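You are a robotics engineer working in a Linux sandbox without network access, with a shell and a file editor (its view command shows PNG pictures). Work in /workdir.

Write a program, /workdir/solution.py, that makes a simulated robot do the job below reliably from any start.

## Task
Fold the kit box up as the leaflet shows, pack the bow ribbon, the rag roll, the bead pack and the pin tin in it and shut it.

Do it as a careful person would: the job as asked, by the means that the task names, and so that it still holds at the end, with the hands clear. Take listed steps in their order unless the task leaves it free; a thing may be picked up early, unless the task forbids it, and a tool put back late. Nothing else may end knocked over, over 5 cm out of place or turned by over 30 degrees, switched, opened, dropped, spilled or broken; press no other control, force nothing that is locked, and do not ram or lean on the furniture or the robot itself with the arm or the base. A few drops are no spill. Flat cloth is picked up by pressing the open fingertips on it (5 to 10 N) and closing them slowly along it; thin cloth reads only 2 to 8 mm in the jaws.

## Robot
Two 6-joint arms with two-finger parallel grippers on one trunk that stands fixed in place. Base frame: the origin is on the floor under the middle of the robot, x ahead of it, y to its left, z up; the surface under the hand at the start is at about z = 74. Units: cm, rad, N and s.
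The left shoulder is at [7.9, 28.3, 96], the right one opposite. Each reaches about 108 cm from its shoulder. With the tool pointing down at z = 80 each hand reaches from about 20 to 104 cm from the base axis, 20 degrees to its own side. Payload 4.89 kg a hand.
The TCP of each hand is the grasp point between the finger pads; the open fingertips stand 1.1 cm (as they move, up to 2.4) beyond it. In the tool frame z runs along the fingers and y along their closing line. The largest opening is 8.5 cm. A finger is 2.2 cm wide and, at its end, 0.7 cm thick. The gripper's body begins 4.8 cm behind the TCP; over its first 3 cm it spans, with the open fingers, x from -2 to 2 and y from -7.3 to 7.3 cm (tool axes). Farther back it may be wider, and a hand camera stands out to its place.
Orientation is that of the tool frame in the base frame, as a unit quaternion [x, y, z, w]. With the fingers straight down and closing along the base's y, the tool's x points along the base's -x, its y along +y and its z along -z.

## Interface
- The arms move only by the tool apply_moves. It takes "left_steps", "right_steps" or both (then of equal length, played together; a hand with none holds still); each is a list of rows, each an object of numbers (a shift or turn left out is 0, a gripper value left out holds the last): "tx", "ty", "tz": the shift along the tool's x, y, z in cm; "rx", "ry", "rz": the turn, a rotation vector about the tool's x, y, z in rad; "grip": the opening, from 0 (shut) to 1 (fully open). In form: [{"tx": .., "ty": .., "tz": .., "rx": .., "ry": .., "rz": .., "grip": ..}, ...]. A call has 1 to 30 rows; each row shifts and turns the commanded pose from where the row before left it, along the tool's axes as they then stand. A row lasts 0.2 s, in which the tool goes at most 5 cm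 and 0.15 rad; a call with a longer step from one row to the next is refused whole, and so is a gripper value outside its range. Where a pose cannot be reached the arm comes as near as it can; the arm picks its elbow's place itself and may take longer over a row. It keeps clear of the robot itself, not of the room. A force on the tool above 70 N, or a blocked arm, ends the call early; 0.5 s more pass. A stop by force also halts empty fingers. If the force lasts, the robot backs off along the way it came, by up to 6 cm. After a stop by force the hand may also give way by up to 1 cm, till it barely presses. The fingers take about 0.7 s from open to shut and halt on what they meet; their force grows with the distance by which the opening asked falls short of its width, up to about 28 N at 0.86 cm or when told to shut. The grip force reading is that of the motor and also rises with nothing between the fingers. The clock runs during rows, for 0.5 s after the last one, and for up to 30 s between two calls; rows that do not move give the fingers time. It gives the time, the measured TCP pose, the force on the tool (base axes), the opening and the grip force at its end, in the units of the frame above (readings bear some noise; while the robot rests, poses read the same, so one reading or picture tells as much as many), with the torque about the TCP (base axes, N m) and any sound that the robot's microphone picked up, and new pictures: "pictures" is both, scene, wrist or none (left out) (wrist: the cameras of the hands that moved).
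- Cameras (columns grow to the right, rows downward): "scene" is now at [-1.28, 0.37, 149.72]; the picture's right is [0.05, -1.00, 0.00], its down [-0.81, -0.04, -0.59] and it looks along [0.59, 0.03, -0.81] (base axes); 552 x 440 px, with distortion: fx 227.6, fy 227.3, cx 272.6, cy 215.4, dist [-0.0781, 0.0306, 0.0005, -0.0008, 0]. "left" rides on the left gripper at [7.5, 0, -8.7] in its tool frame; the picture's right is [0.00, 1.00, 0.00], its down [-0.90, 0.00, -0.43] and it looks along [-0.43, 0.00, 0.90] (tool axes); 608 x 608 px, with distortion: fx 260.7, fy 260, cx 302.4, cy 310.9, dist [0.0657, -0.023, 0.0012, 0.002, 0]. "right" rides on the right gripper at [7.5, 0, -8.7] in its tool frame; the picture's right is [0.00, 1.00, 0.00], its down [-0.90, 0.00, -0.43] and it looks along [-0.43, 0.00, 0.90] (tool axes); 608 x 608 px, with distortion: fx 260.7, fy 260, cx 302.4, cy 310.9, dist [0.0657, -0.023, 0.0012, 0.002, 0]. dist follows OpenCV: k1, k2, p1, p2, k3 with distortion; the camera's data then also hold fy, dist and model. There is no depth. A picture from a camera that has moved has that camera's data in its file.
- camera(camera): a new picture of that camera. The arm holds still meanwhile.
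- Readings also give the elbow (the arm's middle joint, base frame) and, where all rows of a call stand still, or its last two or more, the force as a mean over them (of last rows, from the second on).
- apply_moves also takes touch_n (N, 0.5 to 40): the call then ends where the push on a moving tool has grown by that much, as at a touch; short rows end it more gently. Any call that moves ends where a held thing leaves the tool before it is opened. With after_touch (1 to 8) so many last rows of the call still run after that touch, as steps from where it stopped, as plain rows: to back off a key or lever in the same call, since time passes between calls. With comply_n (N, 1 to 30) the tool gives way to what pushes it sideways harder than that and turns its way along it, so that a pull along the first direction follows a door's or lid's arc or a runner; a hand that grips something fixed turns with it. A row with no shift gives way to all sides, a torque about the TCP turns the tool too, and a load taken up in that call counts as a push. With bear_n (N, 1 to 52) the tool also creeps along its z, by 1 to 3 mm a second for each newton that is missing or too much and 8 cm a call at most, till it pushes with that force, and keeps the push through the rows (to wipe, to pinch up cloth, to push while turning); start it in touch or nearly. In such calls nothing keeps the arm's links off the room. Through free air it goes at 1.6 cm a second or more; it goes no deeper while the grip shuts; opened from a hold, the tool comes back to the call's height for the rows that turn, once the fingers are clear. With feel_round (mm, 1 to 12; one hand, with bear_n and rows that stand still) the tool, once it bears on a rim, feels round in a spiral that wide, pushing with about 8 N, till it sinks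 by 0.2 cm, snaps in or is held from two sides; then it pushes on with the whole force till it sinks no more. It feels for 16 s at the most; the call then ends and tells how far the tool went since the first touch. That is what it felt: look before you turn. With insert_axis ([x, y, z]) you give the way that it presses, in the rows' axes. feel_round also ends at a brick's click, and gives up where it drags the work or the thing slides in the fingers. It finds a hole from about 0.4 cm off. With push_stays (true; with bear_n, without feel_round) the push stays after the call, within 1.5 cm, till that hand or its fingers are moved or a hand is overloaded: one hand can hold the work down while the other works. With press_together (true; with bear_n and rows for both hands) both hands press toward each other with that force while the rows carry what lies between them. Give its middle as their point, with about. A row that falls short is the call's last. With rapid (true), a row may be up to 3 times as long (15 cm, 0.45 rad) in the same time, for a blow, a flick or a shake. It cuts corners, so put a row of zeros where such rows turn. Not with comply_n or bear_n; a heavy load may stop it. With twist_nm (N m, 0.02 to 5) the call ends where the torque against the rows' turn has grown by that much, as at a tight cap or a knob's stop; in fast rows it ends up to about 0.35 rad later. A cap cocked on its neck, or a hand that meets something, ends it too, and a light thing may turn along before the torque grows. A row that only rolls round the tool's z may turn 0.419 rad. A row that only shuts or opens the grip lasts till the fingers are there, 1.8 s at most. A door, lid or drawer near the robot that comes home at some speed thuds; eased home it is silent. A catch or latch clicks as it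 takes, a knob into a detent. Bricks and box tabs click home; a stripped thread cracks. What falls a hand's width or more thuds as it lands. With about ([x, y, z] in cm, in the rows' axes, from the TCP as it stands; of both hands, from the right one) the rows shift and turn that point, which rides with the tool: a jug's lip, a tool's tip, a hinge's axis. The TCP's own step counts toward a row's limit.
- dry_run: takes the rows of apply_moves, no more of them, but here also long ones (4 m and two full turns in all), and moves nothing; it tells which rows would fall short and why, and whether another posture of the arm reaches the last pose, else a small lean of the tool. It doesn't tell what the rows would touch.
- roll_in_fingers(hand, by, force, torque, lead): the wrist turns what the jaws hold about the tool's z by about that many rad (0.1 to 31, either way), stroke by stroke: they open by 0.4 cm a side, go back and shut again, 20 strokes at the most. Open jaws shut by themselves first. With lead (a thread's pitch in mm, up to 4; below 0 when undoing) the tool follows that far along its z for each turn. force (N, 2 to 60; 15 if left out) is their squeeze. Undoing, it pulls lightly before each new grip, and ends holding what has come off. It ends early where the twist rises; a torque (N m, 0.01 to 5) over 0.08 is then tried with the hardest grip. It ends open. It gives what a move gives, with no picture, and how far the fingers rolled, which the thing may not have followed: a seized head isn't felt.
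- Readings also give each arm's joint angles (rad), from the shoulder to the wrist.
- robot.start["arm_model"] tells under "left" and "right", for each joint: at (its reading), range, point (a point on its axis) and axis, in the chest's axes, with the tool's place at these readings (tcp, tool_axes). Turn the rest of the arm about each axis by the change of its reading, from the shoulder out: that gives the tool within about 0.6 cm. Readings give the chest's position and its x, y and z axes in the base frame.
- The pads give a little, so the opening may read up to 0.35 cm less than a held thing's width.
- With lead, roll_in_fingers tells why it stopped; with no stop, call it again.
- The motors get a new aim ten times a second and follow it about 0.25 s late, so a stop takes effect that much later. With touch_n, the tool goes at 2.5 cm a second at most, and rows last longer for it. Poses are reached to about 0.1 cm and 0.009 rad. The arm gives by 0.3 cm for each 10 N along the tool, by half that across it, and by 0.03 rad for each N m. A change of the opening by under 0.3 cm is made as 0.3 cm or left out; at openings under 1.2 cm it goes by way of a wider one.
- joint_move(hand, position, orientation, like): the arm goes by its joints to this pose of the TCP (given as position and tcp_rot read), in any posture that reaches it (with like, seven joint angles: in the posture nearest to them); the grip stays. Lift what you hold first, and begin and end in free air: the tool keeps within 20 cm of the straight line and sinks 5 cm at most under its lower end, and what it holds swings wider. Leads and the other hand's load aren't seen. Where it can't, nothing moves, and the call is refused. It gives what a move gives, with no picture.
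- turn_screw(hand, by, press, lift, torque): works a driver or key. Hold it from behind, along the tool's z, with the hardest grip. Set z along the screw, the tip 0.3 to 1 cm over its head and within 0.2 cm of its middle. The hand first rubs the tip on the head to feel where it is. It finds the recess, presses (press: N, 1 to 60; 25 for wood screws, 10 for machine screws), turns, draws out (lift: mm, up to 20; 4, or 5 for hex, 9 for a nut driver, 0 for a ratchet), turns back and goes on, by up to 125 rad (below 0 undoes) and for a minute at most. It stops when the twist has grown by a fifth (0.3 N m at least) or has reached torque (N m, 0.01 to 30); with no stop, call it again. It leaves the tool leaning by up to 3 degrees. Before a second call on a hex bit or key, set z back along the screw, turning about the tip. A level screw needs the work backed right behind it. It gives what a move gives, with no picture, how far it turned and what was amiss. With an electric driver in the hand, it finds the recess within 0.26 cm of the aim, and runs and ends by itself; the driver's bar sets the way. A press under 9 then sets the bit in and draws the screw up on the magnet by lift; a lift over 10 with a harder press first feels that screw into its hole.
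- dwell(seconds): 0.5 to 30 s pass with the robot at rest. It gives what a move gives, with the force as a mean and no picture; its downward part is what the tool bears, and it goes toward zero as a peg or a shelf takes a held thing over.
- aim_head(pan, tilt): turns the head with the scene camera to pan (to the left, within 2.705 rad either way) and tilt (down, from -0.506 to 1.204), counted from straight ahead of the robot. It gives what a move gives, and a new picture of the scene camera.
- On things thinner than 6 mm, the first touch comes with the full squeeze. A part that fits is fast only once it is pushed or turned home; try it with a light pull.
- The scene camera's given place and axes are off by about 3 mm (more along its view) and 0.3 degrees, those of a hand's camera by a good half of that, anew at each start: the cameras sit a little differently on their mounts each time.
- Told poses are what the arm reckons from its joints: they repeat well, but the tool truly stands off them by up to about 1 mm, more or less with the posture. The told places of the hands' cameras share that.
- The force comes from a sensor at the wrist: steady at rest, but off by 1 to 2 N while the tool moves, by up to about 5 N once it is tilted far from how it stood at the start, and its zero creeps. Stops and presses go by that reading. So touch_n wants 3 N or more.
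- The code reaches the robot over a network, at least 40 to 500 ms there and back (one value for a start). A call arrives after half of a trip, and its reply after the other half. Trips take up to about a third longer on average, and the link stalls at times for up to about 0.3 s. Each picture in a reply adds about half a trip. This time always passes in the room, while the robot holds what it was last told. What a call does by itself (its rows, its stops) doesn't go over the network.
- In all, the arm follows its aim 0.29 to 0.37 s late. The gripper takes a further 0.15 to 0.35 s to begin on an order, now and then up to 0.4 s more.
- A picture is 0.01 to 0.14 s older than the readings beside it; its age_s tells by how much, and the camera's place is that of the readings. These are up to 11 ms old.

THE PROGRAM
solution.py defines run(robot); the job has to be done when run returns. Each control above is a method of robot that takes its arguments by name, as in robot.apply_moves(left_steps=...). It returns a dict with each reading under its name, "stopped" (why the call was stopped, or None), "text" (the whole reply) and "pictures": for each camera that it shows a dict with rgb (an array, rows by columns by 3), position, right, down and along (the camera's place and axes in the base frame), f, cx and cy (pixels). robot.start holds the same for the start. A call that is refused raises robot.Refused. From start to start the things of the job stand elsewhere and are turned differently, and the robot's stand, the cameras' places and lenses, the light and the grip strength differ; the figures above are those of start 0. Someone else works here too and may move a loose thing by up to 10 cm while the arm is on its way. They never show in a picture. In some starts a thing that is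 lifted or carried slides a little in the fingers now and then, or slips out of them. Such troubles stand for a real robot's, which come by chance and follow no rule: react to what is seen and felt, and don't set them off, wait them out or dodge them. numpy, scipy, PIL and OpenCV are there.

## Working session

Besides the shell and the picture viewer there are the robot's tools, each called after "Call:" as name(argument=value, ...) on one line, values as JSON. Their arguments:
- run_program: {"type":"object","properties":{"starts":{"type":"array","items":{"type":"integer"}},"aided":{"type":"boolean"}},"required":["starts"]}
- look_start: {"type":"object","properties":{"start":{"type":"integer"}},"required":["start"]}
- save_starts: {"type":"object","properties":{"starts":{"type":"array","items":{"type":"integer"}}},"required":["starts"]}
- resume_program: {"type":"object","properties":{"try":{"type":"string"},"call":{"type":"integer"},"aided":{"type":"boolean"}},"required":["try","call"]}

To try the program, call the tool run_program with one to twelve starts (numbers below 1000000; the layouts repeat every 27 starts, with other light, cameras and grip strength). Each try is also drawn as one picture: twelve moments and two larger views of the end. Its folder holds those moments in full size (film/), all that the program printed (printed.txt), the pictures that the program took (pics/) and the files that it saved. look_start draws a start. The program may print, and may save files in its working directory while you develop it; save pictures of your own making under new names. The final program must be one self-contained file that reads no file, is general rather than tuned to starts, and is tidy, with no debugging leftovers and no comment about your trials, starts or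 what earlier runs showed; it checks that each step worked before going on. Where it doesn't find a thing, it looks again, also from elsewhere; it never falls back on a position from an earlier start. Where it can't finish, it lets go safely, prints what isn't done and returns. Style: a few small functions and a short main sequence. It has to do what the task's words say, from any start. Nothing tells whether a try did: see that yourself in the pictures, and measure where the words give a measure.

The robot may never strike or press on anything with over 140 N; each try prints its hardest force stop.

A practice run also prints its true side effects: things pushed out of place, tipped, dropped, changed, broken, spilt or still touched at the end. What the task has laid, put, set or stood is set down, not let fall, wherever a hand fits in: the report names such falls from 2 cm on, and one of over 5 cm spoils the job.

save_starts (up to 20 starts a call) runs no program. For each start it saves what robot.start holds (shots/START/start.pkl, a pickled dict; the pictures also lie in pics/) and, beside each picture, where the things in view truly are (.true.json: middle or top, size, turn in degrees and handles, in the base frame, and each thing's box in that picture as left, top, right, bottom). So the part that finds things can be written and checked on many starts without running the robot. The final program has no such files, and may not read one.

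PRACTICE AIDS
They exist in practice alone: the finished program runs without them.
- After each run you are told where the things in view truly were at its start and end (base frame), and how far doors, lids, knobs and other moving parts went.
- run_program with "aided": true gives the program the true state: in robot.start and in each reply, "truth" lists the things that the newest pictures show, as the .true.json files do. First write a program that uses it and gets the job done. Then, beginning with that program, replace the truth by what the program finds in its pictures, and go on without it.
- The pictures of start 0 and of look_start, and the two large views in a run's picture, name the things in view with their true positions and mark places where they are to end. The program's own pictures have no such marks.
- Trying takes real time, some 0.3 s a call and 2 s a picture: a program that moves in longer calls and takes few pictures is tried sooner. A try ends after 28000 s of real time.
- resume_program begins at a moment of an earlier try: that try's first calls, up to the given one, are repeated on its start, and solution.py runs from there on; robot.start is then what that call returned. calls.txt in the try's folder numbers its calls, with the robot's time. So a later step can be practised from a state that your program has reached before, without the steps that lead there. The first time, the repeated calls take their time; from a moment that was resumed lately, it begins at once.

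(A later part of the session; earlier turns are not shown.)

Call:
run_program(starts=[54,56,59,61,62,64,65,66,73,77,78,80], aided=true)

```text
start 54: the program ran to its end; ended at 2316 s after 659 calls; force stops 0; side effects: none; picture: runs/096_start54/film.png
truly, at the start (base frame, cm): kit box middle [75.0, -6.9, 74.1], turned -140.0 degrees; bow ribbon middle [57.6, 25.5, 76.1], turned 156.0 degrees; kit box inside top [75.1, -7.0, 74.3], turned -140.0 degrees; rag roll middle [54.2, 17.7, 76.2], turned 156.0 degrees; bead pack middle [50.8, 10.2, 76.1], turned 156.0 degrees; pin tin middle [47.4, 2.7, 76.0], turned 156.0 degrees; kit box right side middle [65.2, -15.1, 74.1], turned to 0.0 degrees (shut 90.0, open 0.0); kit box right front ear middle [57.7, -6.1, 74.1], turned to -0.0 degrees (shut 90.0, open 0.0); kit box right back ear middle [72.7, -24.1, 74.1], turned to 0.0 degrees (shut 90.0, open 0.0); goods board middle [52.5, 14.1, 74.4], turned 156.0 degrees; kit box front wall middle [67.5, 2.2, 74.1], turned to -0.0 degrees (shut 90.0, open 0.0); kit box wall top middle [65.5, 4.5, 74.1], turned to -0.0 degrees (shut 90.0, open 0.0); kit box left front ear middle [77.3, 10.3, 74.1], turned to -0.0 degrees (shut 90.0, open 0.0); kit box inner wall middle [63.7, 6.7, 74.1], turned to -0.0 degrees (shut 90.0, open 0.0); kit box back wall middle [82.6, -16.0, 74.1], turned to -0.0 degrees (shut 90.0, open 0.0); kit box right lid wing middle [81.0, -32.5, 74.1], turned to 0.0 degrees (shut 90.0, open 0.0)
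truly, at the end (base frame, cm): 
truly, parts that move: kit box right side turns from 90 (shut) to 0 (open) degrees: 0 at the start, 0 to 147.8 on the way, 90.2 at the end; kit box right front ear turns from 90 (shut) to 0 (open) degrees: -0 at the start, -27.8 to 156.9 on the way, 89.6 at the end; kit box right back ear turns from 90 (shut) to 0 (open) degrees: 0 at the start, -27.8 to 155.8 on the way, 89.6 at the end; kit box front wall turns from 90 (shut) to 0 (open) degrees: -0 at the start, -0.2 to 91 on the way, 89.5 at the end; kit box wall top turns from 90 (shut) to 0 (open) degrees: -0 at the start, -0 to 97.6 on the way, 90.9 at the end; kit box left front ear turns from 90 (shut) to 0 (open) degrees: -0 at the start, -27.8 to 157.3 on the way, 89.6 at the end; kit box inner wall turns from 90 (shut) to 0 (open) degrees: -0 at the start, -0.4 to 108.5 on the way, 88.3 at the end; kit box back wall turns from 90 (shut) to 0 (open) degrees: -0 at the start, -2 to 90.5 on the way, 87.7 at the end

start 56: the program ran to its end; ended at 2163 s after 631 calls; force stops 1, the hardest at 70 N; side effects: none; picture: runs/096_start56/film.png
truly, at the start (base frame, cm): kit box middle [72.4, -25.8, 74.1], turned -124.0 degrees; bow ribbon middle [65.7, 14.5, 76.1], turned 142.0 degrees; kit box inside top [72.5, -25.8, 74.3], turned -124.0 degrees; rag roll middle [60.5, 7.8, 76.2], turned 142.0 degrees; bead pack middle [55.4, 1.3, 76.1], turned 142.0 degrees; pin tin middle [50.3, -5.2, 76.0], turned 142.0 degrees; kit box right side middle [65.2, -36.4, 74.1], turned to -0.0 degrees (shut 90.0, open 0.0); kit box right back ear middle [75.0, -42.9, 74.1], turned to 0.0 degrees (shut 90.0, open 0.0); kit box right front ear middle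 [55.5, -29.8, 74.1], turned to -0.0 degrees (shut 90.0, open 0.0); kit box back wall middle [82.2, -32.4, 74.1], turned to -0.0 degrees (shut 90.0, open 0.0); kit box right lid wing middle [85.3, -48.6, 74.1], turned to 0.0 degrees (shut 90.0, open 0.0); kit box front wall middle [62.6, -19.1, 74.1], turned to -0.0 degrees (shut 90.0, open 0.0); goods board middle [58.0, 4.6, 74.4], turned 142.0 degrees; kit box lid middle [91.6, -38.7, 74.1], turned to 0.0 degrees (shut 90.0, open 0.0); kit box wall top middle [60.1, -17.5, 74.1], turned to -0.0 degrees (shut 90.0, open 0.0); kit box inner wall middle [57.7, -15.8, 74.1], turned to -0.0 degrees (shut 90.0, open 0.0)
truly, at the end (base frame, cm): kit box middle [67.0, -14.0, 74.1], turned -124.0 degrees
truly, parts that move: kit box right side turns from 90 (shut) to 0 (open) degrees: -0 at the start, -0 to 147 on the way, 89.7 at the end; kit box right back ear turns from 90 (shut) to 0 (open) degrees: 0 at the start, -26.6 to 156.9 on the way, 91.4 at the end; kit box right front ear turns from 90 (shut) to 0 (open) degrees: -0 at the start, -26.2 to 157 on the way, 89.6 at the end; kit box back wall turns from 90 (shut) to 0 (open) degrees: -0 at the start, -2.8 to 90.5 on the way, 87.8 at the end; kit box right lid wing turns from 90 (shut) to 0 (open) degrees: 0 at the start, 0 to 164 on the way, 90.6 at the end; kit box front wall turns from 90 (shut) to 0 (open) degrees: -0 at the start, -0.4 to 90.5 on the way, 89.5 at the end; kit box lid turns from 90 (shut) to 0 (open) degrees: 0 at the start, -1 to 92.6 on the way, 92.6 at the end; kit box wall top turns from 90 (shut) to 0 (open) degrees: -0 at the start, -0.5 to 97.4 on the way, 90.2 at the end

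start 59: the program ran to its end; ended at 2900 s after 786 calls; force stops 4, the hardest at 78 N; side effects: kit board tipped; kit board on the floor; kit ribbon on the floor; kit rags on the floor; kit beads on the floor; kit pins on the floor; picture: runs/096_start59/film.png
truly, at the start (base frame, cm): kit box middle [34.8, -53.3, 74.1], turned -171.0 degrees; bow ribbon middle [26.6, -23.5, 76.1], turned -87.0 degrees; kit box inside top [34.8, -53.5, 74.3], turned -171.0 degrees; rag roll middle [35.1, -23.0, 76.2], turned -87.0 degrees; bead pack middle [43.3, -22.5, 76.1], turned -87.0 degrees; pin tin middle [51.6, -22.0, 76.0], turned -87.0 degrees; kit box left side middle [47.4, -51.3, 74.1], turned to 0.0 degrees (shut 90.0, open 0.0); kit box back wall middle [36.7, -65.0, 74.1], turned to -0.0 degrees (shut 90.0, open 0.0); kit box left back ear middle [49.3, -62.9, 74.1], turned to 0.0 degrees (shut 90.0, open 0.0); kit box front wall middle [32.9, -41.7, 74.1], turned to -0.0 degrees (shut 90.0, open 0.0); kit box left front ear middle [45.6, -39.7, 74.1], turned to -0.0 degrees (shut 90.0, open 0.0); kit box wall top middle [32.4, -38.7, 74.1], turned to -0.0 degrees (shut 90.0, open 0.0); kit box right side middle [22.1, -55.4, 74.1], turned to 0.0 degrees (shut 90.0, open 0.0); kit box inner wall middle [32.0, -35.8, 74.1], turned to -0.0 degrees (shut 90.0, open 0.0); kit box right back ear middle [24.0, -67.0, 74.1], turned to 0.0 degrees (shut 90.0, open 0.0); kit box right front ear middle [20.3, -43.8, 74.1], turned to -0.0 degrees (shut 90.0, open 0.0)
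truly, at the end (base frame, cm): kit box middle [42.3, 22.1, 6.1], turned 164.0 degrees; kit box inside top [42.4, 22.2, 6.0], turned 164.0 degrees; box leaflet middle [73.6, -53.7, 87.3], turned -100.0 degrees
truly, parts that move: kit box left side turns from 90 (shut) to 0 (open) degrees: 0 at the start, 0 to 146.8 on the way, 91.4 at the end; kit box back wall turns from 90 (shut) to 0 (open) degrees: -0 at the start, -2.8 to 90.9 on the way, 36.3 at the end; kit box left back ear turns from 90 (shut) to 0 (open) degrees: 0 at the start, -26.2 to 156.9 on the way, 93.9 at the end; kit box front wall turns from 90 (shut) to 0 (open) degrees: -0 at the start, -4.5 to 90.6 on the way, 89.5 at the end; kit box left front ear turns from 90 (shut) to 0 (open) degrees: -0 at the start, -25.9 to 157.6 on the way, 89.6 at the end; kit box wall top turns from 90 (shut) to 0 (open) degrees: -0 at the start, -0.5 to 97.5 on the way, 88.1 at the end; kit box right side turns from 90 (shut) to 0 (open) degrees: 0 at the start, 0 to 145.5 on the way, 91.4 at the end; kit box inner wall turns from 90 (shut) to 0 (open) degrees: -0 at the start, -0.1 to 108.8 on the way, 91.1 at the end
Stopped because the box is not to be seen as it should be. Not done: shut the lid

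start 61: the program ran to its end; ended at 2415 s after 670 calls; force stops 4, the hardest at 76 N; side effects: kit board tipped; kit board on the floor; kit board was pushed out of place; picture: runs/096_start61/film.png
truly, at the start (base frame, cm): kit box middle [34.6, -58.5, 74.1], turned -174.0 degrees; bow ribbon middle [28.7, -23.3, 76.1], turned -95.0 degrees; kit box inside top [34.6, -58.6, 74.3], turned -174.0 degrees; rag roll middle [37.1, -24.1, 76.2], turned -95.0 degrees; bead pack middle [45.3, -24.8, 76.1], turned -95.0 degrees; pin tin middle [53.6, -25.5, 76.0], turned -95.0 degrees; kit box left side middle [47.4, -57.2, 74.1], turned to 0.0 degrees (shut 90.0, open 0.0); kit box left back ear middle [48.5, -68.9, 74.1], turned to 0.0 degrees (shut 90.0, open 0.0); kit box back wall middle [35.7, -70.2, 74.1], turned to -0.0 degrees (shut 90.0, open 0.0); kit box left front ear middle [46.2, -45.5, 74.1], turned to -0.0 degrees (shut 90.0, open 0.0); box leaflet middle [71.3, -65.4, 87.3], turned -106.0 degrees; kit box front wall middle [33.5, -46.7, 74.1], turned to -0.0 degrees (shut 90.0, open 0.0); goods board middle [41.1, -24.4, 74.4], turned -95.0 degrees; kit box wall top middle [33.2, -43.7, 74.1], turned to -0.0 degrees (shut 90.0, open 0.0); kit box left lid wing middle [48.6, -80.7, 74.1], turned to 0.0 degrees (shut 90.0, open 0.0); kit box lid middle [36.8, -81.5, 74.1], turned to 0.0 degrees (shut 90.0, open 0.0)
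truly, at the end (base frame, cm): kit box middle [42.6, -7.7, 74.1], turned -176.0 degrees; bow ribbon middle [39.1, -12.3, 75.5], turned -155.0 degrees; kit box inside top [42.6, -7.8, 74.3], turned -176.0 degrees; rag roll middle [46.7, -11.6, 75.6], turned -30.0 degrees; bead pack middle [38.7, -4.5, 75.5], turned -88.0 degrees; pin tin middle [46.2, -4.3, 75.4], turned -34.0 degrees; box leaflet middle [71.9, -65.4, 87.3], turned -105.0 degrees; kit box lid flap middle [43.6, -22.6, 94.9], turned to 81.7 degrees (shut 90.0, open 0.0); kit box lid middle [43.6, -22.9, 85.7], turned to 42.4 degrees (shut 90.0, open 0.0)
truly, parts that move: kit box left side turns from 90 (shut) to 0 (open) degrees: 0 at the start, 0 to 146.2 on the way, 89.1 at the end; kit box left back ear turns from 90 (shut) to 0 (open) degrees: 0 at the start, -24.2 to 157.3 on the way, 94.1 at the end; kit box back wall turns from 90 (shut) to 0 (open) degrees: -0 at the start, -2.1 to 90.5 on the way, 35.6 at the end; kit box left front ear turns from 90 (shut) to 0 (open) degrees: -0 at the start, -23.9 to 157.4 on the way, 89.6 at the end; kit box front wall turns from 90 (shut) to 0 (open) degrees: -0 at the start, -4.3 to 90.8 on the way, 89.5 at the end; kit box wall top turns from 90 (shut) to 0 (open) degrees: -0 at the start, -0.6 to 97.6 on the way, 87.7 at the end; kit box left lid wing turns from 90 (shut) to 0 (open) degrees: 0 at the start, 0 to 169.7 on the way, 85.1 at the end; kit box lid turns from 90 (shut) to 0 (open) degrees: 0 at the start, -1.1 to 90 on the way, 42.4 at the end

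start 62: the program ran to its end; ended at 1993 s after 567 calls; force stops 0; side effects: none; picture: runs/096_start62/film.png
truly, at the start (base frame, cm): kit box middle [69.8, -23.9, 74.1], turned -154.0 degrees; bow ribbon middle [64.8, 3.2, 76.1], turned 109.0 degrees; kit box inside top [69.8, -24.0, 74.3], turned -154.0 degrees; rag roll middle [56.8, 0.4, 76.2], turned 109.0 degrees; bead pack middle [49.0, -2.2, 76.1], turned 109.0 degrees; pin tin middle [41.2, -5.0, 76.0], turned 109.0 degrees; kit box right side middle [58.2, -29.4, 74.1], turned to 0.0 degrees (shut 90.0, open 0.0); kit box right front ear middle [53.1, -18.8, 74.1], turned to -0.0 degrees (shut 90.0, open 0.0); kit box right back ear middle [63.3, -40.0, 74.1], turned to 0.0 degrees (shut 90.0, open 0.0); kit box front wall middle [64.6, -13.2, 74.1], turned to -0.0 degrees (shut 90.0, open 0.0); kit box wall top middle [63.4, -10.5, 74.1], turned to -0.0 degrees (shut 90.0, open 0.0); kit box back wall middle [74.9, -34.5, 74.1], turned to -0.0 degrees (shut 90.0, open 0.0); kit box inner wall middle [62.1, -7.9, 74.1], turned to -0.0 degrees (shut 90.0, open 0.0); kit box right lid wing middle [69.3, -50.1, 74.1], turned to 0.0 degrees (shut 90.0, open 0.0); goods board middle [53.0, -0.9, 74.4], turned 109.0 degrees; kit box lid middle [79.8, -44.7, 74.1], turned to 0.0 degrees (shut 90.0, open 0.0)
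truly, at the end (base frame, cm): kit box right side middle [63.5, -32.2, 76.8], turned to 89.8 degrees (shut 90.0, open 0.0); kit box right lid wing middle [64.2, -32.0, 77.1], turned to 91.1 degrees (shut 90.0, open 0.0)
truly, parts that move: kit box right side turns from 90 (shut) to 0 (open) degrees: 0 at the start, 0 to 146.7 on the way, 89.8 at the end; kit box right front ear turns from 90 (shut) to 0 (open) degrees: -0 at the start, -25.5 to 157.9 on the way, 89.6 at the end; kit box right back ear turns from 90 (shut) to 0 (open) degrees: 0 at the start, -25.9 to 157.4 on the way, 91.7 at the end; kit box front wall turns from 90 (shut) to 0 (open) degrees: -0 at the start, -0.7 to 90.7 on the way, 89.5 at the end; kit box wall top turns from 90 (shut) to 0 (open) degrees: -0 at the start, -0.4 to 97.4 on the way, 91.1 at the end; kit box back wall turns from 90 (shut) to 0 (open) degrees: -0 at the start, -2.7 to 90.5 on the way, 88 at the end; kit box inner wall turns from 90 (shut) to 0 (open) degrees: -0 at the start, -0 to 107.9 on the way, 88.1 at the end; kit box right lid wing turns from 90 (shut) to 0 (open) degrees: 0 at the start, 0 to 165.3 on the way, 91.1 at the end

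start 64: the program ran to its end; ended at 2067 s after 545 calls; force stops 0; side effects: none; picture: runs/096_start64/film.png
truly, at the start (base frame, cm): kit box middle [72.1, -7.5, 74.1], turned -132.0 degrees; bow ribbon middle [74.6, 35.7, 76.1], turned 105.0 degrees; kit box inside top [72.2, -7.6, 74.3], turned -132.0 degrees; rag roll middle [66.4, 33.6, 76.2], turned 105.0 degrees; bead pack middle [58.4, 31.4, 76.1], turned 105.0 degrees; pin tin middle [50.4, 29.3, 76.0], turned 105.0 degrees; kit box right front ear middle [54.8, -9.1, 74.1], turned to -0.0 degrees (shut 90.0, open 0.0); kit box right side middle [63.5, -17.0, 74.1], turned to 0.0 degrees (shut 90.0, open 0.0); goods board middle [62.5, 32.5, 74.4], turned 105.0 degrees; kit box front wall middle [63.3, 0.4, 74.1], turned to -0.0 degrees (shut 90.0, open 0.0); kit box wall top middle [61.1, 2.4, 74.1], turned to -0.0 degrees (shut 90.0, open 0.0); kit box inner wall middle [58.9, 4.4, 74.1], turned to -0.0 degrees (shut 90.0, open 0.0); kit box right back ear middle [72.3, -24.9, 74.1], turned to 0.0 degrees (shut 90.0, open 0.0); kit box back wall middle [80.9, -15.4, 74.1], turned to -0.0 degrees (shut 90.0, open 0.0); kit box left front ear middle [72.0, 9.9, 74.1], turned to -0.0 degrees (shut 90.0, open 0.0); kit box left side middle [80.7, 2.0, 74.1], turned to 0.0 degrees (shut 90.0, open 0.0)
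truly, at the end (base frame, cm): 
truly, parts that move: kit box right front ear turns from 90 (shut) to 0 (open) degrees: -0 at the start, -23.6 to 157.7 on the way, 89.6 at the end; kit box right side turns from 90 (shut) to 0 (open) degrees: 0 at the start, 0 to 146.1 on the way, 89.8 at the end; kit box front wall turns from 90 (shut) to 0 (open) degrees: -0 at the start, -3.5 to 90.5 on the way, 89.5 at the end; kit box wall top turns from 90 (shut) to 0 (open) degrees: -0 at the start, -0.4 to 97.2 on the way, 88 at the end; kit box inner wall turns from 90 (shut) to 0 (open) degrees: -0 at the start, -0 to 109.5 on the way, 91.2 at the end; kit box right back ear turns from 90 (shut) to 0 (open) degrees: 0 at the start, -23.9 to 156.8 on the way, 90.2 at the end; kit box back wall turns from 90 (shut) to 0 (open) degrees: -0 at the start, -2.7 to 90.5 on the way, 87.8 at the end; kit box left front ear turns from 90 (shut) to 0 (open) degrees: -0 at the start, -25.5 to 156.3 on the way, 89.6 at the end

start 65: the program ran to its end; ended at 1947 s after 542 calls; force stops 0; side effects: none; picture: runs/096_start65/film.png
truly, at the start (base frame, cm): kit box middle [37.0, -53.4, 74.1], turned -172.0 degrees; bow ribbon middle [27.3, -18.9, 76.1], turned -101.0 degrees; kit box inside top [37.0, -53.6, 74.3], turned -172.0 degrees; rag roll middle [35.7, -20.5, 76.2], turned -101.0 degrees; bead pack middle [43.7, -22.0, 76.1], turned -101.0 degrees; pin tin middle [51.9, -23.6, 76.0], turned -101.0 degrees; kit box left side middle [49.7, -51.6, 74.1], turned to 0.0 degrees (shut 90.0, open 0.0); kit box left back ear middle [51.4, -63.2, 74.1], turned to 0.0 degrees (shut 90.0, open 0.0); kit box back wall middle [38.7, -65.1, 74.1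], turned to -0.0 degrees (shut 90.0, open 0.0); kit box left front ear middle [48.0, -40.0, 74.1], turned to -0.0 degrees (shut 90.0, open 0.0); kit box front wall middle [35.3, -41.7, 74.1], turned to -0.0 degrees (shut 90.0, open 0.0); kit box wall top middle [34.9, -38.8, 74.1], turned to -0.0 degrees (shut 90.0, open 0.0); kit box inner wall middle [34.4, -35.9, 74.1], turned to -0.0 degrees (shut 90.0, open 0.0); kit box right side middle [24.3, -55.3, 74.1], turned to 0.0 degrees (shut 90.0, open 0.0); goods board middle [39.6, -21.3, 74.4], turned -101.0 degrees; kit box right back ear middle [26.1, -66.9, 74.1], turned to 0.0 degrees (shut 90.0, open 0.0)
truly, at the end (base frame, cm): kit box middle [44.3, -47.7, 74.1], turned 177.0 degrees; kit box inside top [44.3, -47.9, 74.3], turned 177.0 degrees; kit box lid middle [44.3, -48.4, 79.2], turned to 93.9 degrees (shut 90.0, open 0.0); kit box back wall middle [43.9, -56.9, 76.8], turned to 87.8 degrees (shut 90.0, open 0.0); kit box left back ear middle [51.1, -56.8, 76.8], turned to 90.0 degrees (shut 90.0, open 0.0); kit box left lid wing middle [53.9, -48.5, 77.1], turned to 92.6 degrees (shut 90.0, open 0.0); kit box left side middle [54.5, -48.2, 76.8], turned to 90.0 degrees (shut 90.0, open 0.0); kit box right lid wing middle [34.7, -47.7, 77.1], turned to 92.4 degrees (shut 90.0, open 0.0); kit box right side middle [34.2, -47.2, 76.8], turned to 89.6 degrees (shut 90.0, open 0.0); kit box wall top middle [44.7, -38.8, 79.4], turned to 90.7 degrees (shut 90.0, open 0.0); kit box lid flap middle [44.7, -39.7, 76.7], turned to 85.9 degrees (shut 90.0, open 0.0); kit box inner wall middle [44.7, -39.2, 76.8], turned to 88.5 degrees (shut 90.0, open 0.0); kit box front wall middle [44.7, -38.5, 76.8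], turned to 89.5 degrees (shut 90.0, open 0.0); kit box right front ear middle [37.5, -38.5, 76.8], turned to 89.6 degrees (shut 90.0, open 0.0); box leaflet middle [76.8, -57.2, 87.3], turned -94.0 degrees
truly, parts that move: kit box left side turns from 90 (shut) to 0 (open) degrees: 0 at the start, 0 to 147.2 on the way, 90 at the end; kit box left back ear turns from 90 (shut) to 0 (open) degrees: 0 at the start, -27.4 to 156.2 on the way, 90 at the end; kit box back wall turns from 90 (shut) to 0 (open) degrees: -0 at the start, -1.3 to 90.5 on the way, 87.8 at the end; kit box left front ear turns from 90 (shut) to 0 (open) degrees: -0 at the start, -27 to 156.7 on the way, 89.6 at the end; kit box front wall turns from 90 (shut) to 0 (open) degrees: -0 at the start, -3.8 to 90.6 on the way, 89.5 at the end; kit box wall top turns from 90 (shut) to 0 (open) degrees: -0 at the start, -0.3 to 97.3 on the way, 90.7 at the end; kit box inner wall turns from 90 (shut) to 0 (open) degrees: -0 at the start, -0.3 to 104.9 on the way, 88.5 at the end; kit box right side turns from 90 (shut) to 0 (open) degrees: 0 at the start, 0 to 145.8 on the way, 89.6 at the end

start 66: the program ran to its end; ended at 2072 s after 585 calls; force stops 0; side effects: none; picture: runs/096_start66/film.png
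truly, at the start (base frame, cm): kit box middle [69.2, 5.5, 74.1], turned -160.0 degrees; bow ribbon middle [70.4, 36.9, 76.1], turned 103.0 degrees; kit box inside top [69.3, 5.3, 74.3], turned -160.0 degrees; rag roll middle [62.1, 35.0, 76.2], turned 103.0 degrees; bead pack middle [54.2, 33.2, 76.1], turned 103.0 degrees; pin tin middle [46.1, 31.4, 76.0], turned 103.0 degrees; kit box right side middle [57.2, 1.1, 74.1], turned to 0.0 degrees (shut 90.0, open 0.0); kit box right back ear middle [61.3, -9.9, 74.1], turned to 0.0 degrees (shut 90.0, open 0.0); kit box right front ear middle [53.2, 12.1, 74.1], turned to -0.0 degrees (shut 90.0, open 0.0); kit box back wall middle [73.3, -5.6, 74.1], turned to -0.0 degrees (shut 90.0, open 0.0); kit box front wall middle [65.2, 16.6, 74.1], turned to -0.0 degrees (shut 90.0, open 0.0); kit box right lid wing middle [66.3, -20.6, 74.1], turned to 0.0 degrees (shut 90.0, open 0.0); kit box wall top middle [64.1, 19.4, 74.1], turned to -0.0 degrees (shut 90.0, open 0.0); kit box inner wall middle [63.1, 22.2, 74.1], turned to -0.0 degrees (shut 90.0, open 0.0); goods board middle [58.2, 34.2, 74.4], turned 103.0 degrees; kit box lid middle [77.2, -16.2, 74.1], turned to 0.0 degrees (shut 90.0, open 0.0)
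truly, at the end (base frame, cm): goods board middle [58.0, 35.3, 74.4], turned 107.0 degrees
truly, parts that move: kit box right side turns from 90 (shut) to 0 (open) degrees: 0 at the start, 0 to 145.6 on the way, 91.4 at the end; kit box right back ear turns from 90 (shut) to 0 (open) degrees: 0 at the start, -22.6 to 156.8 on the way, 90.1 at the end; kit box right front ear turns from 90 (shut) to 0 (open) degrees: -0 at the start, -22.2 to 157.7 on the way, 89.6 at the end; kit box back wall turns from 90 (shut) to 0 (open) degrees: -0 at the start, -2.3 to 90.5 on the way, 87.8 at the end; kit box front wall turns from 90 (shut) to 0 (open) degrees: -0 at the start, -0.1 to 90.6 on the way, 89.5 at the end; kit box right lid wing turns from 90 (shut) to 0 (open) degrees: 0 at the start, 0 to 171.1 on the way, 96.2 at the end; kit box wall top turns from 90 (shut) to 0 (open) degrees: -0 at the start, -0 to 97.3 on the way, 82.6 at the end; kit box inner wall turns from 90 (shut) to 0 (open) degrees: -0 at the start, -0 to 109.5 on the way, 96.5 at the end

start 73: the program ran to its end; ended at 2043 s after 551 calls; force stops 0; side effects: none; picture: runs/096_start73/film.png
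truly, at the start (base frame, cm): kit box middle [82.1, -25.6, 74.1], turned -148.0 degrees; bow ribbon middle [71.1, 25.4, 76.1], turned 168.0 degrees; kit box inside top [82.2, -25.8, 74.3], turned -148.0 degrees; rag roll middle [69.3, 17.1, 76.2], turned 168.0 degrees; bead pack middle [67.6, 9.1, 76.1], turned 168.0 degrees; pin tin middle [65.8, 1.0, 76.0], turned 168.0 degrees; goods board middle [68.4, 13.2, 74.4], turned 168.0 degrees; kit box right front ear middle [65.0, -22.5, 74.1], turned to -0.0 degrees (shut 90.0, open 0.0); kit box inner wall middle [72.6, -10.6, 74.1], turned to -0.0 degrees (shut 90.0, open 0.0); kit box wall top middle [74.2, -13.1, 74.1], turned to -0.0 degrees (shut 90.0, open 0.0); kit box right side middle [71.2, -32.5, 74.1], turned to -0.0 degrees (shut 90.0, open 0.0); kit box front wall middle [75.8, -15.6, 74.1], turned to -0.0 degrees (shut 90.0, open 0.0)
truly, at the end (base frame, cm): kit box middle [83.8, -11.7, 74.1], turned -170.0 degrees; kit box inside top [83.9, -11.9, 74.3], turned -170.0 degrees
truly, parts that move: kit box right front ear turns from 90 (shut) to 0 (open) degrees: -0 at the start, -23.8 to 158.6 on the way, 89.6 at the end; kit box inner wall turns from 90 (shut) to 0 (open) degrees: -0 at the start, -0.4 to 108 on the way, 92.1 at the end; kit box wall top turns from 90 (shut) to 0 (open) degrees: -0 at the start, -0.4 to 97.4 on the way, 87.1 at the end; kit box right side turns from 90 (shut) to 0 (open) degrees: -0 at the start, -0 to 146.2 on the way, 90 at the end; kit box front wall turns from 90 (shut) to 0 (open) degrees: -0 at the start, -4.1 to 90.6 on the way, 89.5 at the end; kit box left front ear turns from 90 (shut) to 0 (open) degrees: -0 at the start, -25.2 to 157.6 on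 the way, 89.6 at the end; kit box right back ear turns from 90 (shut) to 0 (open) degrees: 0 at the start, -24.1 to 155.6 on the way, 90.5 at the end; kit box back wall turns from 90 (shut) to 0 (open) degrees: -0 at the start, -1.4 to 90.5 on the way, 89.1 at the end

start 77: the program ran to its end; ended at 1823 s after 559 calls; force stops 0; side effects: none; picture: runs/096_start77/film.png
truly, at the start (base frame, cm): kit box middle [44.7, -61.0, 74.1], turned 155.0 degrees; bow ribbon middle [52.0, -28.3, 76.1], turned -61.0 degrees; kit box inside top [44.6, -61.2, 74.3], turned 155.0 degrees; rag roll middle [59.4, -24.2, 76.2], turned -61.0 degrees; bead pack middle [66.5, -20.1, 76.1], turned -61.0 degrees; pin tin middle [73.8, -16.1, 76.0], turned -61.0 degrees; kit box front wall middle [49.7, -50.3, 74.1], turned to -0.0 degrees (shut 90.0, open 0.0); kit box wall top middle [50.9, -47.6, 74.1], turned to -0.0 degrees (shut 90.0, open 0.0); kit box inner wall middle [52.2, -44.9, 74.1], turned to -0.0 degrees (shut 90.0, open 0.0); kit box left front ear middle [61.3, -55.8, 74.1], turned to -0.0 degrees (shut 90.0, open 0.0); kit box right front ear middle [38.0, -45.0, 74.1], turned to -0.0 degrees (shut 90.0, open 0.0); kit box left side middle [56.3, -66.4, 74.1], turned to 0.0 degrees (shut 90.0, open 0.0); kit box right side middle [33.1, -55.7, 74.1], turned to 0.0 degrees (shut 90.0, open 0.0); box leaflet middle [76.6, -63.7, 87.3], turned -102.0 degrees; goods board middle [62.9, -22.2, 74.4], turned -61.0 degrees; kit box back wall middle [39.7, -71.8, 74.1], turned to -0.0 degrees (shut 90.0, open 0.0)
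truly, at the end (base frame, cm): kit box middle [46.4, -46.3, 74.1], turned -173.0 degrees; kit box inside top [46.4, -46.5, 74.3], turned -173.0 degrees; kit box back wall middle [47.5, -55.5, 76.8], turned to 87.7 degrees (shut 90.0, open 0.0); kit box lid middle [46.5, -47.0, 79.1], turned to 94.3 degrees (shut 90.0, open 0.0); kit box right lid wing middle [36.9, -47.9, 77.0], turned to 91.8 degrees (shut 90.0, open 0.0); kit box right side middle [36.3, -47.5, 76.8], turned to 89.8 degrees (shut 90.0, open 0.0); kit box left lid wing middle [56.1, -45.6, 77.0], turned to 88.3 degrees (shut 90.0, open 0.0); kit box left side middle [56.5, -45.2, 76.8], turned to 90.0 degrees (shut 90.0, open 0.0); kit box wall top middle [45.4, -37.6, 79.4], turned to 92.9 degrees (shut 90.0, open 0.0); kit box lid flap middle [45.4, -38.4, 76.6], turned to 85.5 degrees (shut 90.0, open 0.0); kit box inner wall middle [45.4, -37.9, 76.8], turned to 86.3 degrees (shut 90.0, open 0.0); kit box front wall middle [45.3, -37.2, 76.8], turned to 89.5 degrees (shut 90.0, open 0.0); kit box right front ear middle [38.2, -38.4, 76.8], turned to 89.6 degrees (shut 90.0, open 0.0); box leaflet middle [78.5, -64.3, 87.3], turned -104.0 degrees
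truly, parts that move: kit box front wall turns from 90 (shut) to 0 (open) degrees: -0 at the start, -4.5 to 91.6 on the way, 89.5 at the end; kit box wall top turns from 90 (shut) to 0 (open) degrees: -0 at the start, -0.6 to 97.4 on the way, 92.9 at the end; kit box inner wall turns from 90 (shut) to 0 (open) degrees: -0 at the start, -0 to 109.2 on the way, 86.3 at the end; kit box left front ear turns from 90 (shut) to 0 (open) degrees: -0 at the start, -25.1 to 155.2 on the way, 89.6 at the end; kit box right front ear turns from 90 (shut) to 0 (open) degrees: -0 at the start, -25.8 to 155.4 on the way, 89.6 at the end; kit box left side turns from 90 (shut) to 0 (open) degrees: 0 at the start, 0 to 146.6 on the way, 90 at the end; kit box right side turns from 90 (shut) to 0 (open) degrees: 0 at the start, 0 to 146.8 on the way, 89.8 at the end; kit box back wall turns from 90 (shut) to 0 (open) degrees: -0 at the start, -2.6 to 90.5 on the way, 87.7 at the end

start 78: the program ran to its end; ended at 1915 s after 545 calls; force stops 0; side effects: none; picture: runs/096_start78/film.png
truly, at the start (base frame, cm): kit box middle [47.4, -55.4, 74.1], turned -151.0 degrees; bow ribbon middle [33.4, -23.1, 76.1], turned -81.0 degrees; kit box inside top [47.5, -55.6, 74.3], turned -151.0 degrees; rag roll middle [41.8, -21.7, 76.2], turned -81.0 degrees; bead pack middle [49.9, -20.4, 76.1], turned -81.0 degrees; pin tin middle [58.0, -19.1, 76.0], turned -81.0 degrees; goods board middle [45.7, -21.1, 74.4], turned -81.0 degrees; kit box right side middle [36.2, -61.6, 74.1], turned to 0.0 degrees (shut 90.0, open 0.0); kit box front wall middle [41.7, -45.1, 74.1], turned to -0.0 degrees (shut 90.0, open 0.0); kit box right front ear middle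 [30.5, -51.3, 74.1], turned to -0.0 degrees (shut 90.0, open 0.0); kit box wall top middle [40.3, -42.5, 74.1], turned to -0.0 degrees (shut 90.0, open 0.0); kit box back wall middle [53.2, -65.8, 74.1], turned to -0.0 degrees (shut 90.0, open 0.0); kit box right back ear middle [41.9, -71.9, 74.1], turned to 0.0 degrees (shut 90.0, open 0.0); kit box inner wall middle [38.8, -39.9, 74.1], turned to -0.0 degrees (shut 90.0, open 0.0); kit box left side middle [58.6, -49.2, 74.1], turned to 0.0 degrees (shut 90.0, open 0.0); kit box left front ear middle [52.9, -38.9, 74.1], turned to -0.0 degrees (shut 90.0, open 0.0)
truly, at the end (base frame, cm): kit box middle [52.6, -44.1, 74.1], turned -169.0 degrees; kit box inside top [52.6, -44.2, 74.3], turned -169.0 degrees; kit box back wall middle [54.3, -53.2, 76.8], turned to 87.9 degrees (shut 90.0, open 0.0); kit box lid middle [52.7, -44.8, 79.2], turned to 93.4 degrees (shut 90.0, open 0.0); kit box right lid wing middle [43.3, -46.2, 77.2], turned to 94.7 degrees (shut 90.0, open 0.0); kit box right side middle [42.6, -46.0, 76.8], turned to 90.0 degrees (shut 90.0, open 0.0); kit box left back ear middle [61.3, -51.3, 76.8], turned to 91.6 degrees (shut 90.0, open 0.0); kit box wall top middle [50.9, -35.4, 79.5], turned to 90.4 degrees (shut 90.0, open 0.0); kit box left lid wing middle [62.0, -42.7, 77.2], turned to 95.5 degrees (shut 90.0, open 0.0); kit box left side middle [62.6, -42.2, 76.8], turned to 89.6 degrees (shut 90.0, open 0.0); kit box lid flap middle [51.1, -36.2, 76.8], turned to 86.4 degrees (shut 90.0, open 0.0); kit box inner wall middle [51.0, -35.8, 76.8], turned to 88.9 degrees (shut 90.0, open 0.0); kit box front wall middle [50.9, -35.1, 76.8], turned to 89.5 degrees (shut 90.0, open 0.0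)
truly, parts that move: kit box right side turns from 90 (shut) to 0 (open) degrees: 0 at the start, 0 to 146.6 on the way, 90 at the end; kit box front wall turns from 90 (shut) to 0 (open) degrees: -0 at the start, -3.2 to 90.5 on the way, 89.5 at the end; kit box right front ear turns from 90 (shut) to 0 (open) degrees: -0 at the start, -24.9 to 156.5 on the way, 89.6 at the end; kit box wall top turns from 90 (shut) to 0 (open) degrees: -0 at the start, -0.5 to 97.7 on the way, 90.4 at the end; kit box back wall turns from 90 (shut) to 0 (open) degrees: -0 at the start, -1.6 to 90.6 on the way, 87.9 at the end; kit box right back ear turns from 90 (shut) to 0 (open) degrees: 0 at the start, -25.3 to 156.3 on the way, 91.8 at the end; kit box inner wall turns from 90 (shut) to 0 (open) degrees: -0 at the start, -0.2 to 109.4 on the way, 88.9 at the end; kit box left side turns from 90 (shut) to 0 (open) degrees: 0 at the start, 0 to 146.5 on the way, 89.6 at the end

start 80: the program ran to its end; ended at 1942 s after 523 calls; force stops 0; side effects: none; picture: runs/096_start80/film.png
truly, at the start (base frame, cm): kit box middle [36.0, -55.6, 74.1], turned -161.0 degrees; bow ribbon middle [32.4, -26.5, 76.1], turned -78.0 degrees; kit box inside top [36.0, -55.8, 74.3], turned -161.0 degrees; rag roll middle [40.7, -24.7, 76.2], turned -78.0 degrees; bead pack middle [48.7, -23.0, 76.1], turned -78.0 degrees; pin tin middle [56.8, -21.2, 76.0], turned -78.0 degrees; kit box front wall middle [32.2, -44.4, 74.1], turned to -0.0 degrees (shut 90.0, open 0.0); kit box wall top middle [31.2, -41.6, 74.1], turned to -0.0 degrees (shut 90.0, open 0.0); kit box inner wall middle [30.3, -38.8, 74.1], turned to -0.0 degrees (shut 90.0, open 0.0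); kit box right front ear middle [20.1, -48.6, 74.1], turned to -0.0 degrees (shut 90.0, open 0.0); kit box right side middle [23.8, -59.7, 74.1], turned to 0.0 degrees (shut 90.0, open 0.0); kit box left front ear middle [44.4, -40.4, 74.1], turned to -0.0 degrees (shut 90.0, open 0.0); kit box left side middle [48.1, -51.5, 74.1], turned to 0.0 degrees (shut 90.0, open 0.0); kit box back wall middle [39.8, -66.8, 74.1], turned to -0.0 degrees (shut 90.0, open 0.0); kit box right back ear middle [27.6, -70.9, 74.1], turned to 0.0 degrees (shut 90.0, open 0.0); kit box left back ear middle [51.9, -62.7, 74.1], turned to 0.0 degrees (shut 90.0, open 0.0)
truly, at the end (base frame, cm): kit box middle [37.2, -49.8, 74.1], turned 172.0 degrees; kit box inside top [37.2, -50.0, 74.3], turned 172.0 degrees; kit box left back ear middle [43.1, -59.6, 76.8], turned to 89.8 degrees (shut 90.0, open 0.0); kit box lid middle [37.1, -50.5, 79.1], turned to 94.4 degrees (shut 90.0, open 0.0); kit box left lid wing middle [46.6, -51.6, 77.0], turned to 94.0 degrees (shut 90.0, open 0.0); kit box left side middle [47.3, -51.2, 76.8], turned to 90.2 degrees (shut 90.0, open 0.0); kit box back wall middle [35.9, -59.0, 76.8], turned to 87.8 degrees (shut 90.0, open 0.0); kit box wall top middle [38.5, -41.0, 79.5], turned to 89.7 degrees (shut 90.0, open 0.0); box leaflet middle [70.8, -64.6, 87.3], turned -90.0 degrees; kit box inner wall middle [38.4, -41.4, 76.8], turned to 89.5 degrees (shut 90.0, open 0.0); kit box lid flap middle [38.4, -41.9, 76.6], turned to 85.4 degrees (shut 90.0, open 0.0); kit box front wall middle [38.5, -40.7, 76.8], turned to 89.5 degrees (shut 90.0, open 0.0); kit box right lid wing middle [27.6, -48.9, 77.0], turned to 90.7 degrees (shut 90.0, open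 0.0); kit box right side middle [27.2, -48.4, 76.8], turned to 89.7 degrees (shut 90.0, open 0.0)
truly, parts that move: kit box front wall turns from 90 (shut) to 0 (open) degrees: -0 at the start, -4.4 to 90.6 on the way, 89.5 at the end; kit box wall top turns from 90 (shut) to 0 (open) degrees: -0 at the start, -0.5 to 97 on the way, 89.7 at the end; kit box inner wall turns from 90 (shut) to 0 (open) degrees: -0 at the start, -0.4 to 106.1 on the way, 89.5 at the end; kit box right front ear turns from 90 (shut) to 0 (open) degrees: -0 at the start, -23.5 to 158.5 on the way, 89.6 at the end; kit box right side turns from 90 (shut) to 0 (open) degrees: 0 at the start, 0 to 146.1 on the way, 89.7 at the end; kit box left front ear turns from 90 (shut) to 0 (open) degrees: -0 at the start, -24 to 156.6 on the way, 89.6 at the end; kit box left side turns from 90 (shut) to 0 (open) degrees: 0 at the start, 0 to 146.2 on the way, 90.2 at the end; kit box back wall turns from 90 (shut) to 0 (open) degrees: -0 at the start, -1.9 to 90.5 on the way, 87.8 at the end
```

```bash
cd /workdir; for s in 59 61; do echo == $s; awk '/raise_lid|shut_lid|close_over/{p=1} p' runs/096_start$s/log.txt | cut -c1-230 | head -40; done
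```

```text
== 59
[1786] raise_lid right room 2.5 cost 0.5
[1805]        ba=43 li=18 rbe=93 moved 0.1 0.0 0.8 s 0.75 
[1805] slide [ 4. -8. 12.]
[1851]        ba=42 li=18 fl=69 moved 0.0 -0.0 0.1 s 0.75 
[1851]    short by [ 0. -0.] -0
[1877] close_over left room 1.5 cost 0.0
[1878]    ! force left push_lid 1389 [1.  1.4 2.6] gap 0.0
[1884]    ! force right push_lid 1390 [0.5 0.2 0.4] gap 7.0
[1885]    ! force left push_lid 1391 [ 0.7  1.8 -0.1] gap 0.0
[1887]    ! force right push_lid 1392 [ 1.5 -0.4  1.7] gap 7.0
[1889]    ! force left push_lid 1393 [1.1 1.4 0.8] gap 4.1
[1892]    ! force left tuck_in 1409 [0.8 1.5 1.6] gap 4.5
[1894]    ! force right tuck_in 1410 [ 0.9  0.5 -0.6] gap 7.0
[1898]    ! force left tuck_in 1411 [1.1 0.7 1.6] gap 3.5
[1904]    ! force left tuck_in 1412 [0.8 0.9 2.7] gap 5.2
[1905]    ! force left tuck_in 1414 [1.5 0.9 6.1] gap 5.2
[1907]    ! force right tuck_in 1415 [ 1.1 -0.4 -1. ] gap 7.0
[1959]        ba=50 li=54 fl=56 lbe=89 rbe=89 moved -0.1 0.2 0.3 s 0.76 ||  OFF [ 0.  -2.6  0.1]
[1984] close_over left room 1.5 cost 0.0
[1986]    ! force left push_lid 1389 [0.9 1.5 0.2] gap 0.0
[1990]    ! right push_lid 1390 stopped in row 16 (right hand): the force on the tool passed its limit at 76 N (the readings are from after the stop); the commanded pose is now the measured one [0.5 3.2 7.9]
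[1992]    ! force left push_lid 1391 [1.  1.4 0.2] gap 0.0
[1994]    ! force right push_lid 1392 [1.3 1.4 2.9] gap 6.9
[1995]    ! force left push_lid 1393 [1.  0.9 1.1] gap 4.0
[1998]    ! force left tuck_in 1409 [1.  0.2 3.3] gap 4.4
[2000]    ! force right tuck_in 1410 [ 0.7  0.2 -0.6] gap 6.9
[2004]    ! force left tuck_in 1411 [1.  1.6 0.5] gap 3.5
[2009]    ! force left tuck_in 1412 [0.8 1.7 1.2] gap 5.2
[2011]    ! force left tuck_in 1414 [0.9 1.9 1. ] gap 5.2
[2012]    ! force right tuck_in 1415 [ 0.3 -0.6 -1.4] gap 6.9
[2067]        ba=39 li=51 fl=74 lbe=93 rbe=93 moved -0.2 -9.4 0.1 s 0.34 0.79 
[2110] close_over left room 1.5 cost 0.0
[2112]    ! force left push_lid 1389 [1.1 1.2 0.8] gap 0.0
[2115]    ! right push_lid 1390 stopped in row 14 (right hand): the force on the tool passed its limit at 73 N (the readings are from after the stop); the commanded pose is now the measured one [-0.9  5.9  4.9]
[2116]    ! force left push_lid 1391 [0.7 1.9 0. ] gap 0.0
[2119]    ! force right push_lid 1392 [1.2 2.6 4.5] gap 7.3
[2121]    ! force left push_lid 1393 [ 0.9 -0.4  0.9] gap 4.1
[2124]    ! force left tuck_in 1409 [ 1.1 -0.1  2.9] gap 4.4
[2126]    ! force right tuck_in 1410 [ 1.2  0.1 -0.9] gap 6.9
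[2130]    ! force left tuck_in 1411 [0.8 1.8 0.4] gap 3.4
== 61
[1740] raise_lid right room 2.5 cost 0.5
[1759]        ba=39 li=18 rw=94 moved 0.2 -0.0 1.1 s 0.72 
[1759] slide [ 8. -6. 12.]
[1804]        ba=38 li=19 fl=69 moved -0.2 0.1 -0.2 s 0.73 
[1804]    short by [-0.2  0.1] 0
[1831] close_over left room 1.5 cost 0.0
[1833]    ! force left push_lid 1389 [-0.4  0.9 -0.6] gap 0.0
[1838]    ! force right push_lid 1390 [ 1.1 -0.5  1.8] gap 7.0
[1840]    ! force left push_lid 1391 [-0.4  0.8 -1.1] gap 0.0
[1842]    ! force right push_lid 1392 [ 1.5 -1.3  3.5] gap 7.0
[1844]    ! force left push_lid 1393 [ 0.1  0.2 -0.5] gap 4.1
[1848]    ! force left tuck_in 1409 [-0.3  0.1  0.1] gap 4.5
[1850]    ! force right tuck_in 1410 [0.1 0.5 0.6] gap 7.0
[1854]    ! force left tuck_in 1411 [ 0.1 -1.6  0.1] gap 3.6
[1859]    ! left tuck_in 1412 stopped in row 22 (left hand): the force on the tool changed by as much as was asked; the commanded pose now lies on the row's line, as far along as the tool got [-0.9  0.1  1.9]
[1860]    ! force right tuck_in 1415 [ 1.4 -1.1  0.8] gap 7.0
[1863]    ! force left tuck_in 1420 [-0.4 -0.1  0. ] gap 6.3
[1883]        ba=60 li=49 fl=67 lw=97 lbe=99 rbe=96 moved -0.0 -2.1 -0.0 s 0.64 || ba:60/52 li:49/55 fl:67/71 lw:97/93 lbe:99/89 rbe:96/89 OFF [-0.1  0.8 -0. ]
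[1903] close_over left room 1.5 cost 0.0
[1905]    ! force left push_lid 1389 [ 1.1 -6.6 17.4] gap 0.0
[1909]    ! right push_lid 1390 stopped in row 16 (right hand): the force on the tool passed its limit at 76 N (the readings are from after the stop); the commanded pose is now the measured one [1.4 6.5 6.7]
[1910]    ! force left push_lid 1391 [-0.3  0.8 -1. ] gap 0.0
[1912]    ! force right push_lid 1392 [ 0.7  3.6 10.5] gap 7.3
[1916]    ! force left push_lid 1393 [-0.8 -0.4 -0.3] gap 4.1
[1919]    ! force left tuck_in 1409 [ 0.4 -1.1  1.4] gap 4.5
[1921]    ! force right tuck_in 1410 [ 1.3 -0.6  0.5] gap 7.0
[1925]    ! force left tuck_in 1411 [-1.   0.7 -1.4] gap 3.6
[1931]    ! force left tuck_in 1412 [-0.3 -0.4 -0.6] gap 5.2
[1932]    ! force left tuck_in 1414 [-0.1  0.1 -0.3] gap 5.2
[1934]    ! force right tuck_in 1415 [ 1.6 -1.4  0.6] gap 7.0
[1985]        ba=43 li=46 fl=82 lbe=93 rw=90 moved -0.4 -9.6 -0.6 s 0.32 0.69 || ba:43/38 li:46/52 fl:82/75 lw:95/90
[2024] close_over left room 1.5 cost 0.0
[2025]    ! force left push_lid 1389 [-0.6  1.1 -1.1] gap 0.0
[2029]    ! right push_lid 1390 stopped in row 14 (right hand): the force on the tool passed its limit at 75 N (the readings are from after the stop); the commanded pose is now the measured one [0.1 8.1 9.7]
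[2030]    ! force left push_lid 1391 [-0.9  1.6 -1.5] gap 0.0
[2033]    ! force right push_lid 1392 [0.7 1.6 6.8] gap 7.4
[2034]    ! force left push_lid 1393 [-0.4 -1.3 -0.2] gap 4.1
[2038]    ! force left tuck_in 1409 [ 0.4 -1.5  1.7] gap 4.5
[2040]    ! force right tuck_in 1410 [ 0.8 -0.6  0.5] gap 7.0
[2044]    ! force left tuck_in 1411 [-0.5  0.9 -0.6] gap 3.4
```

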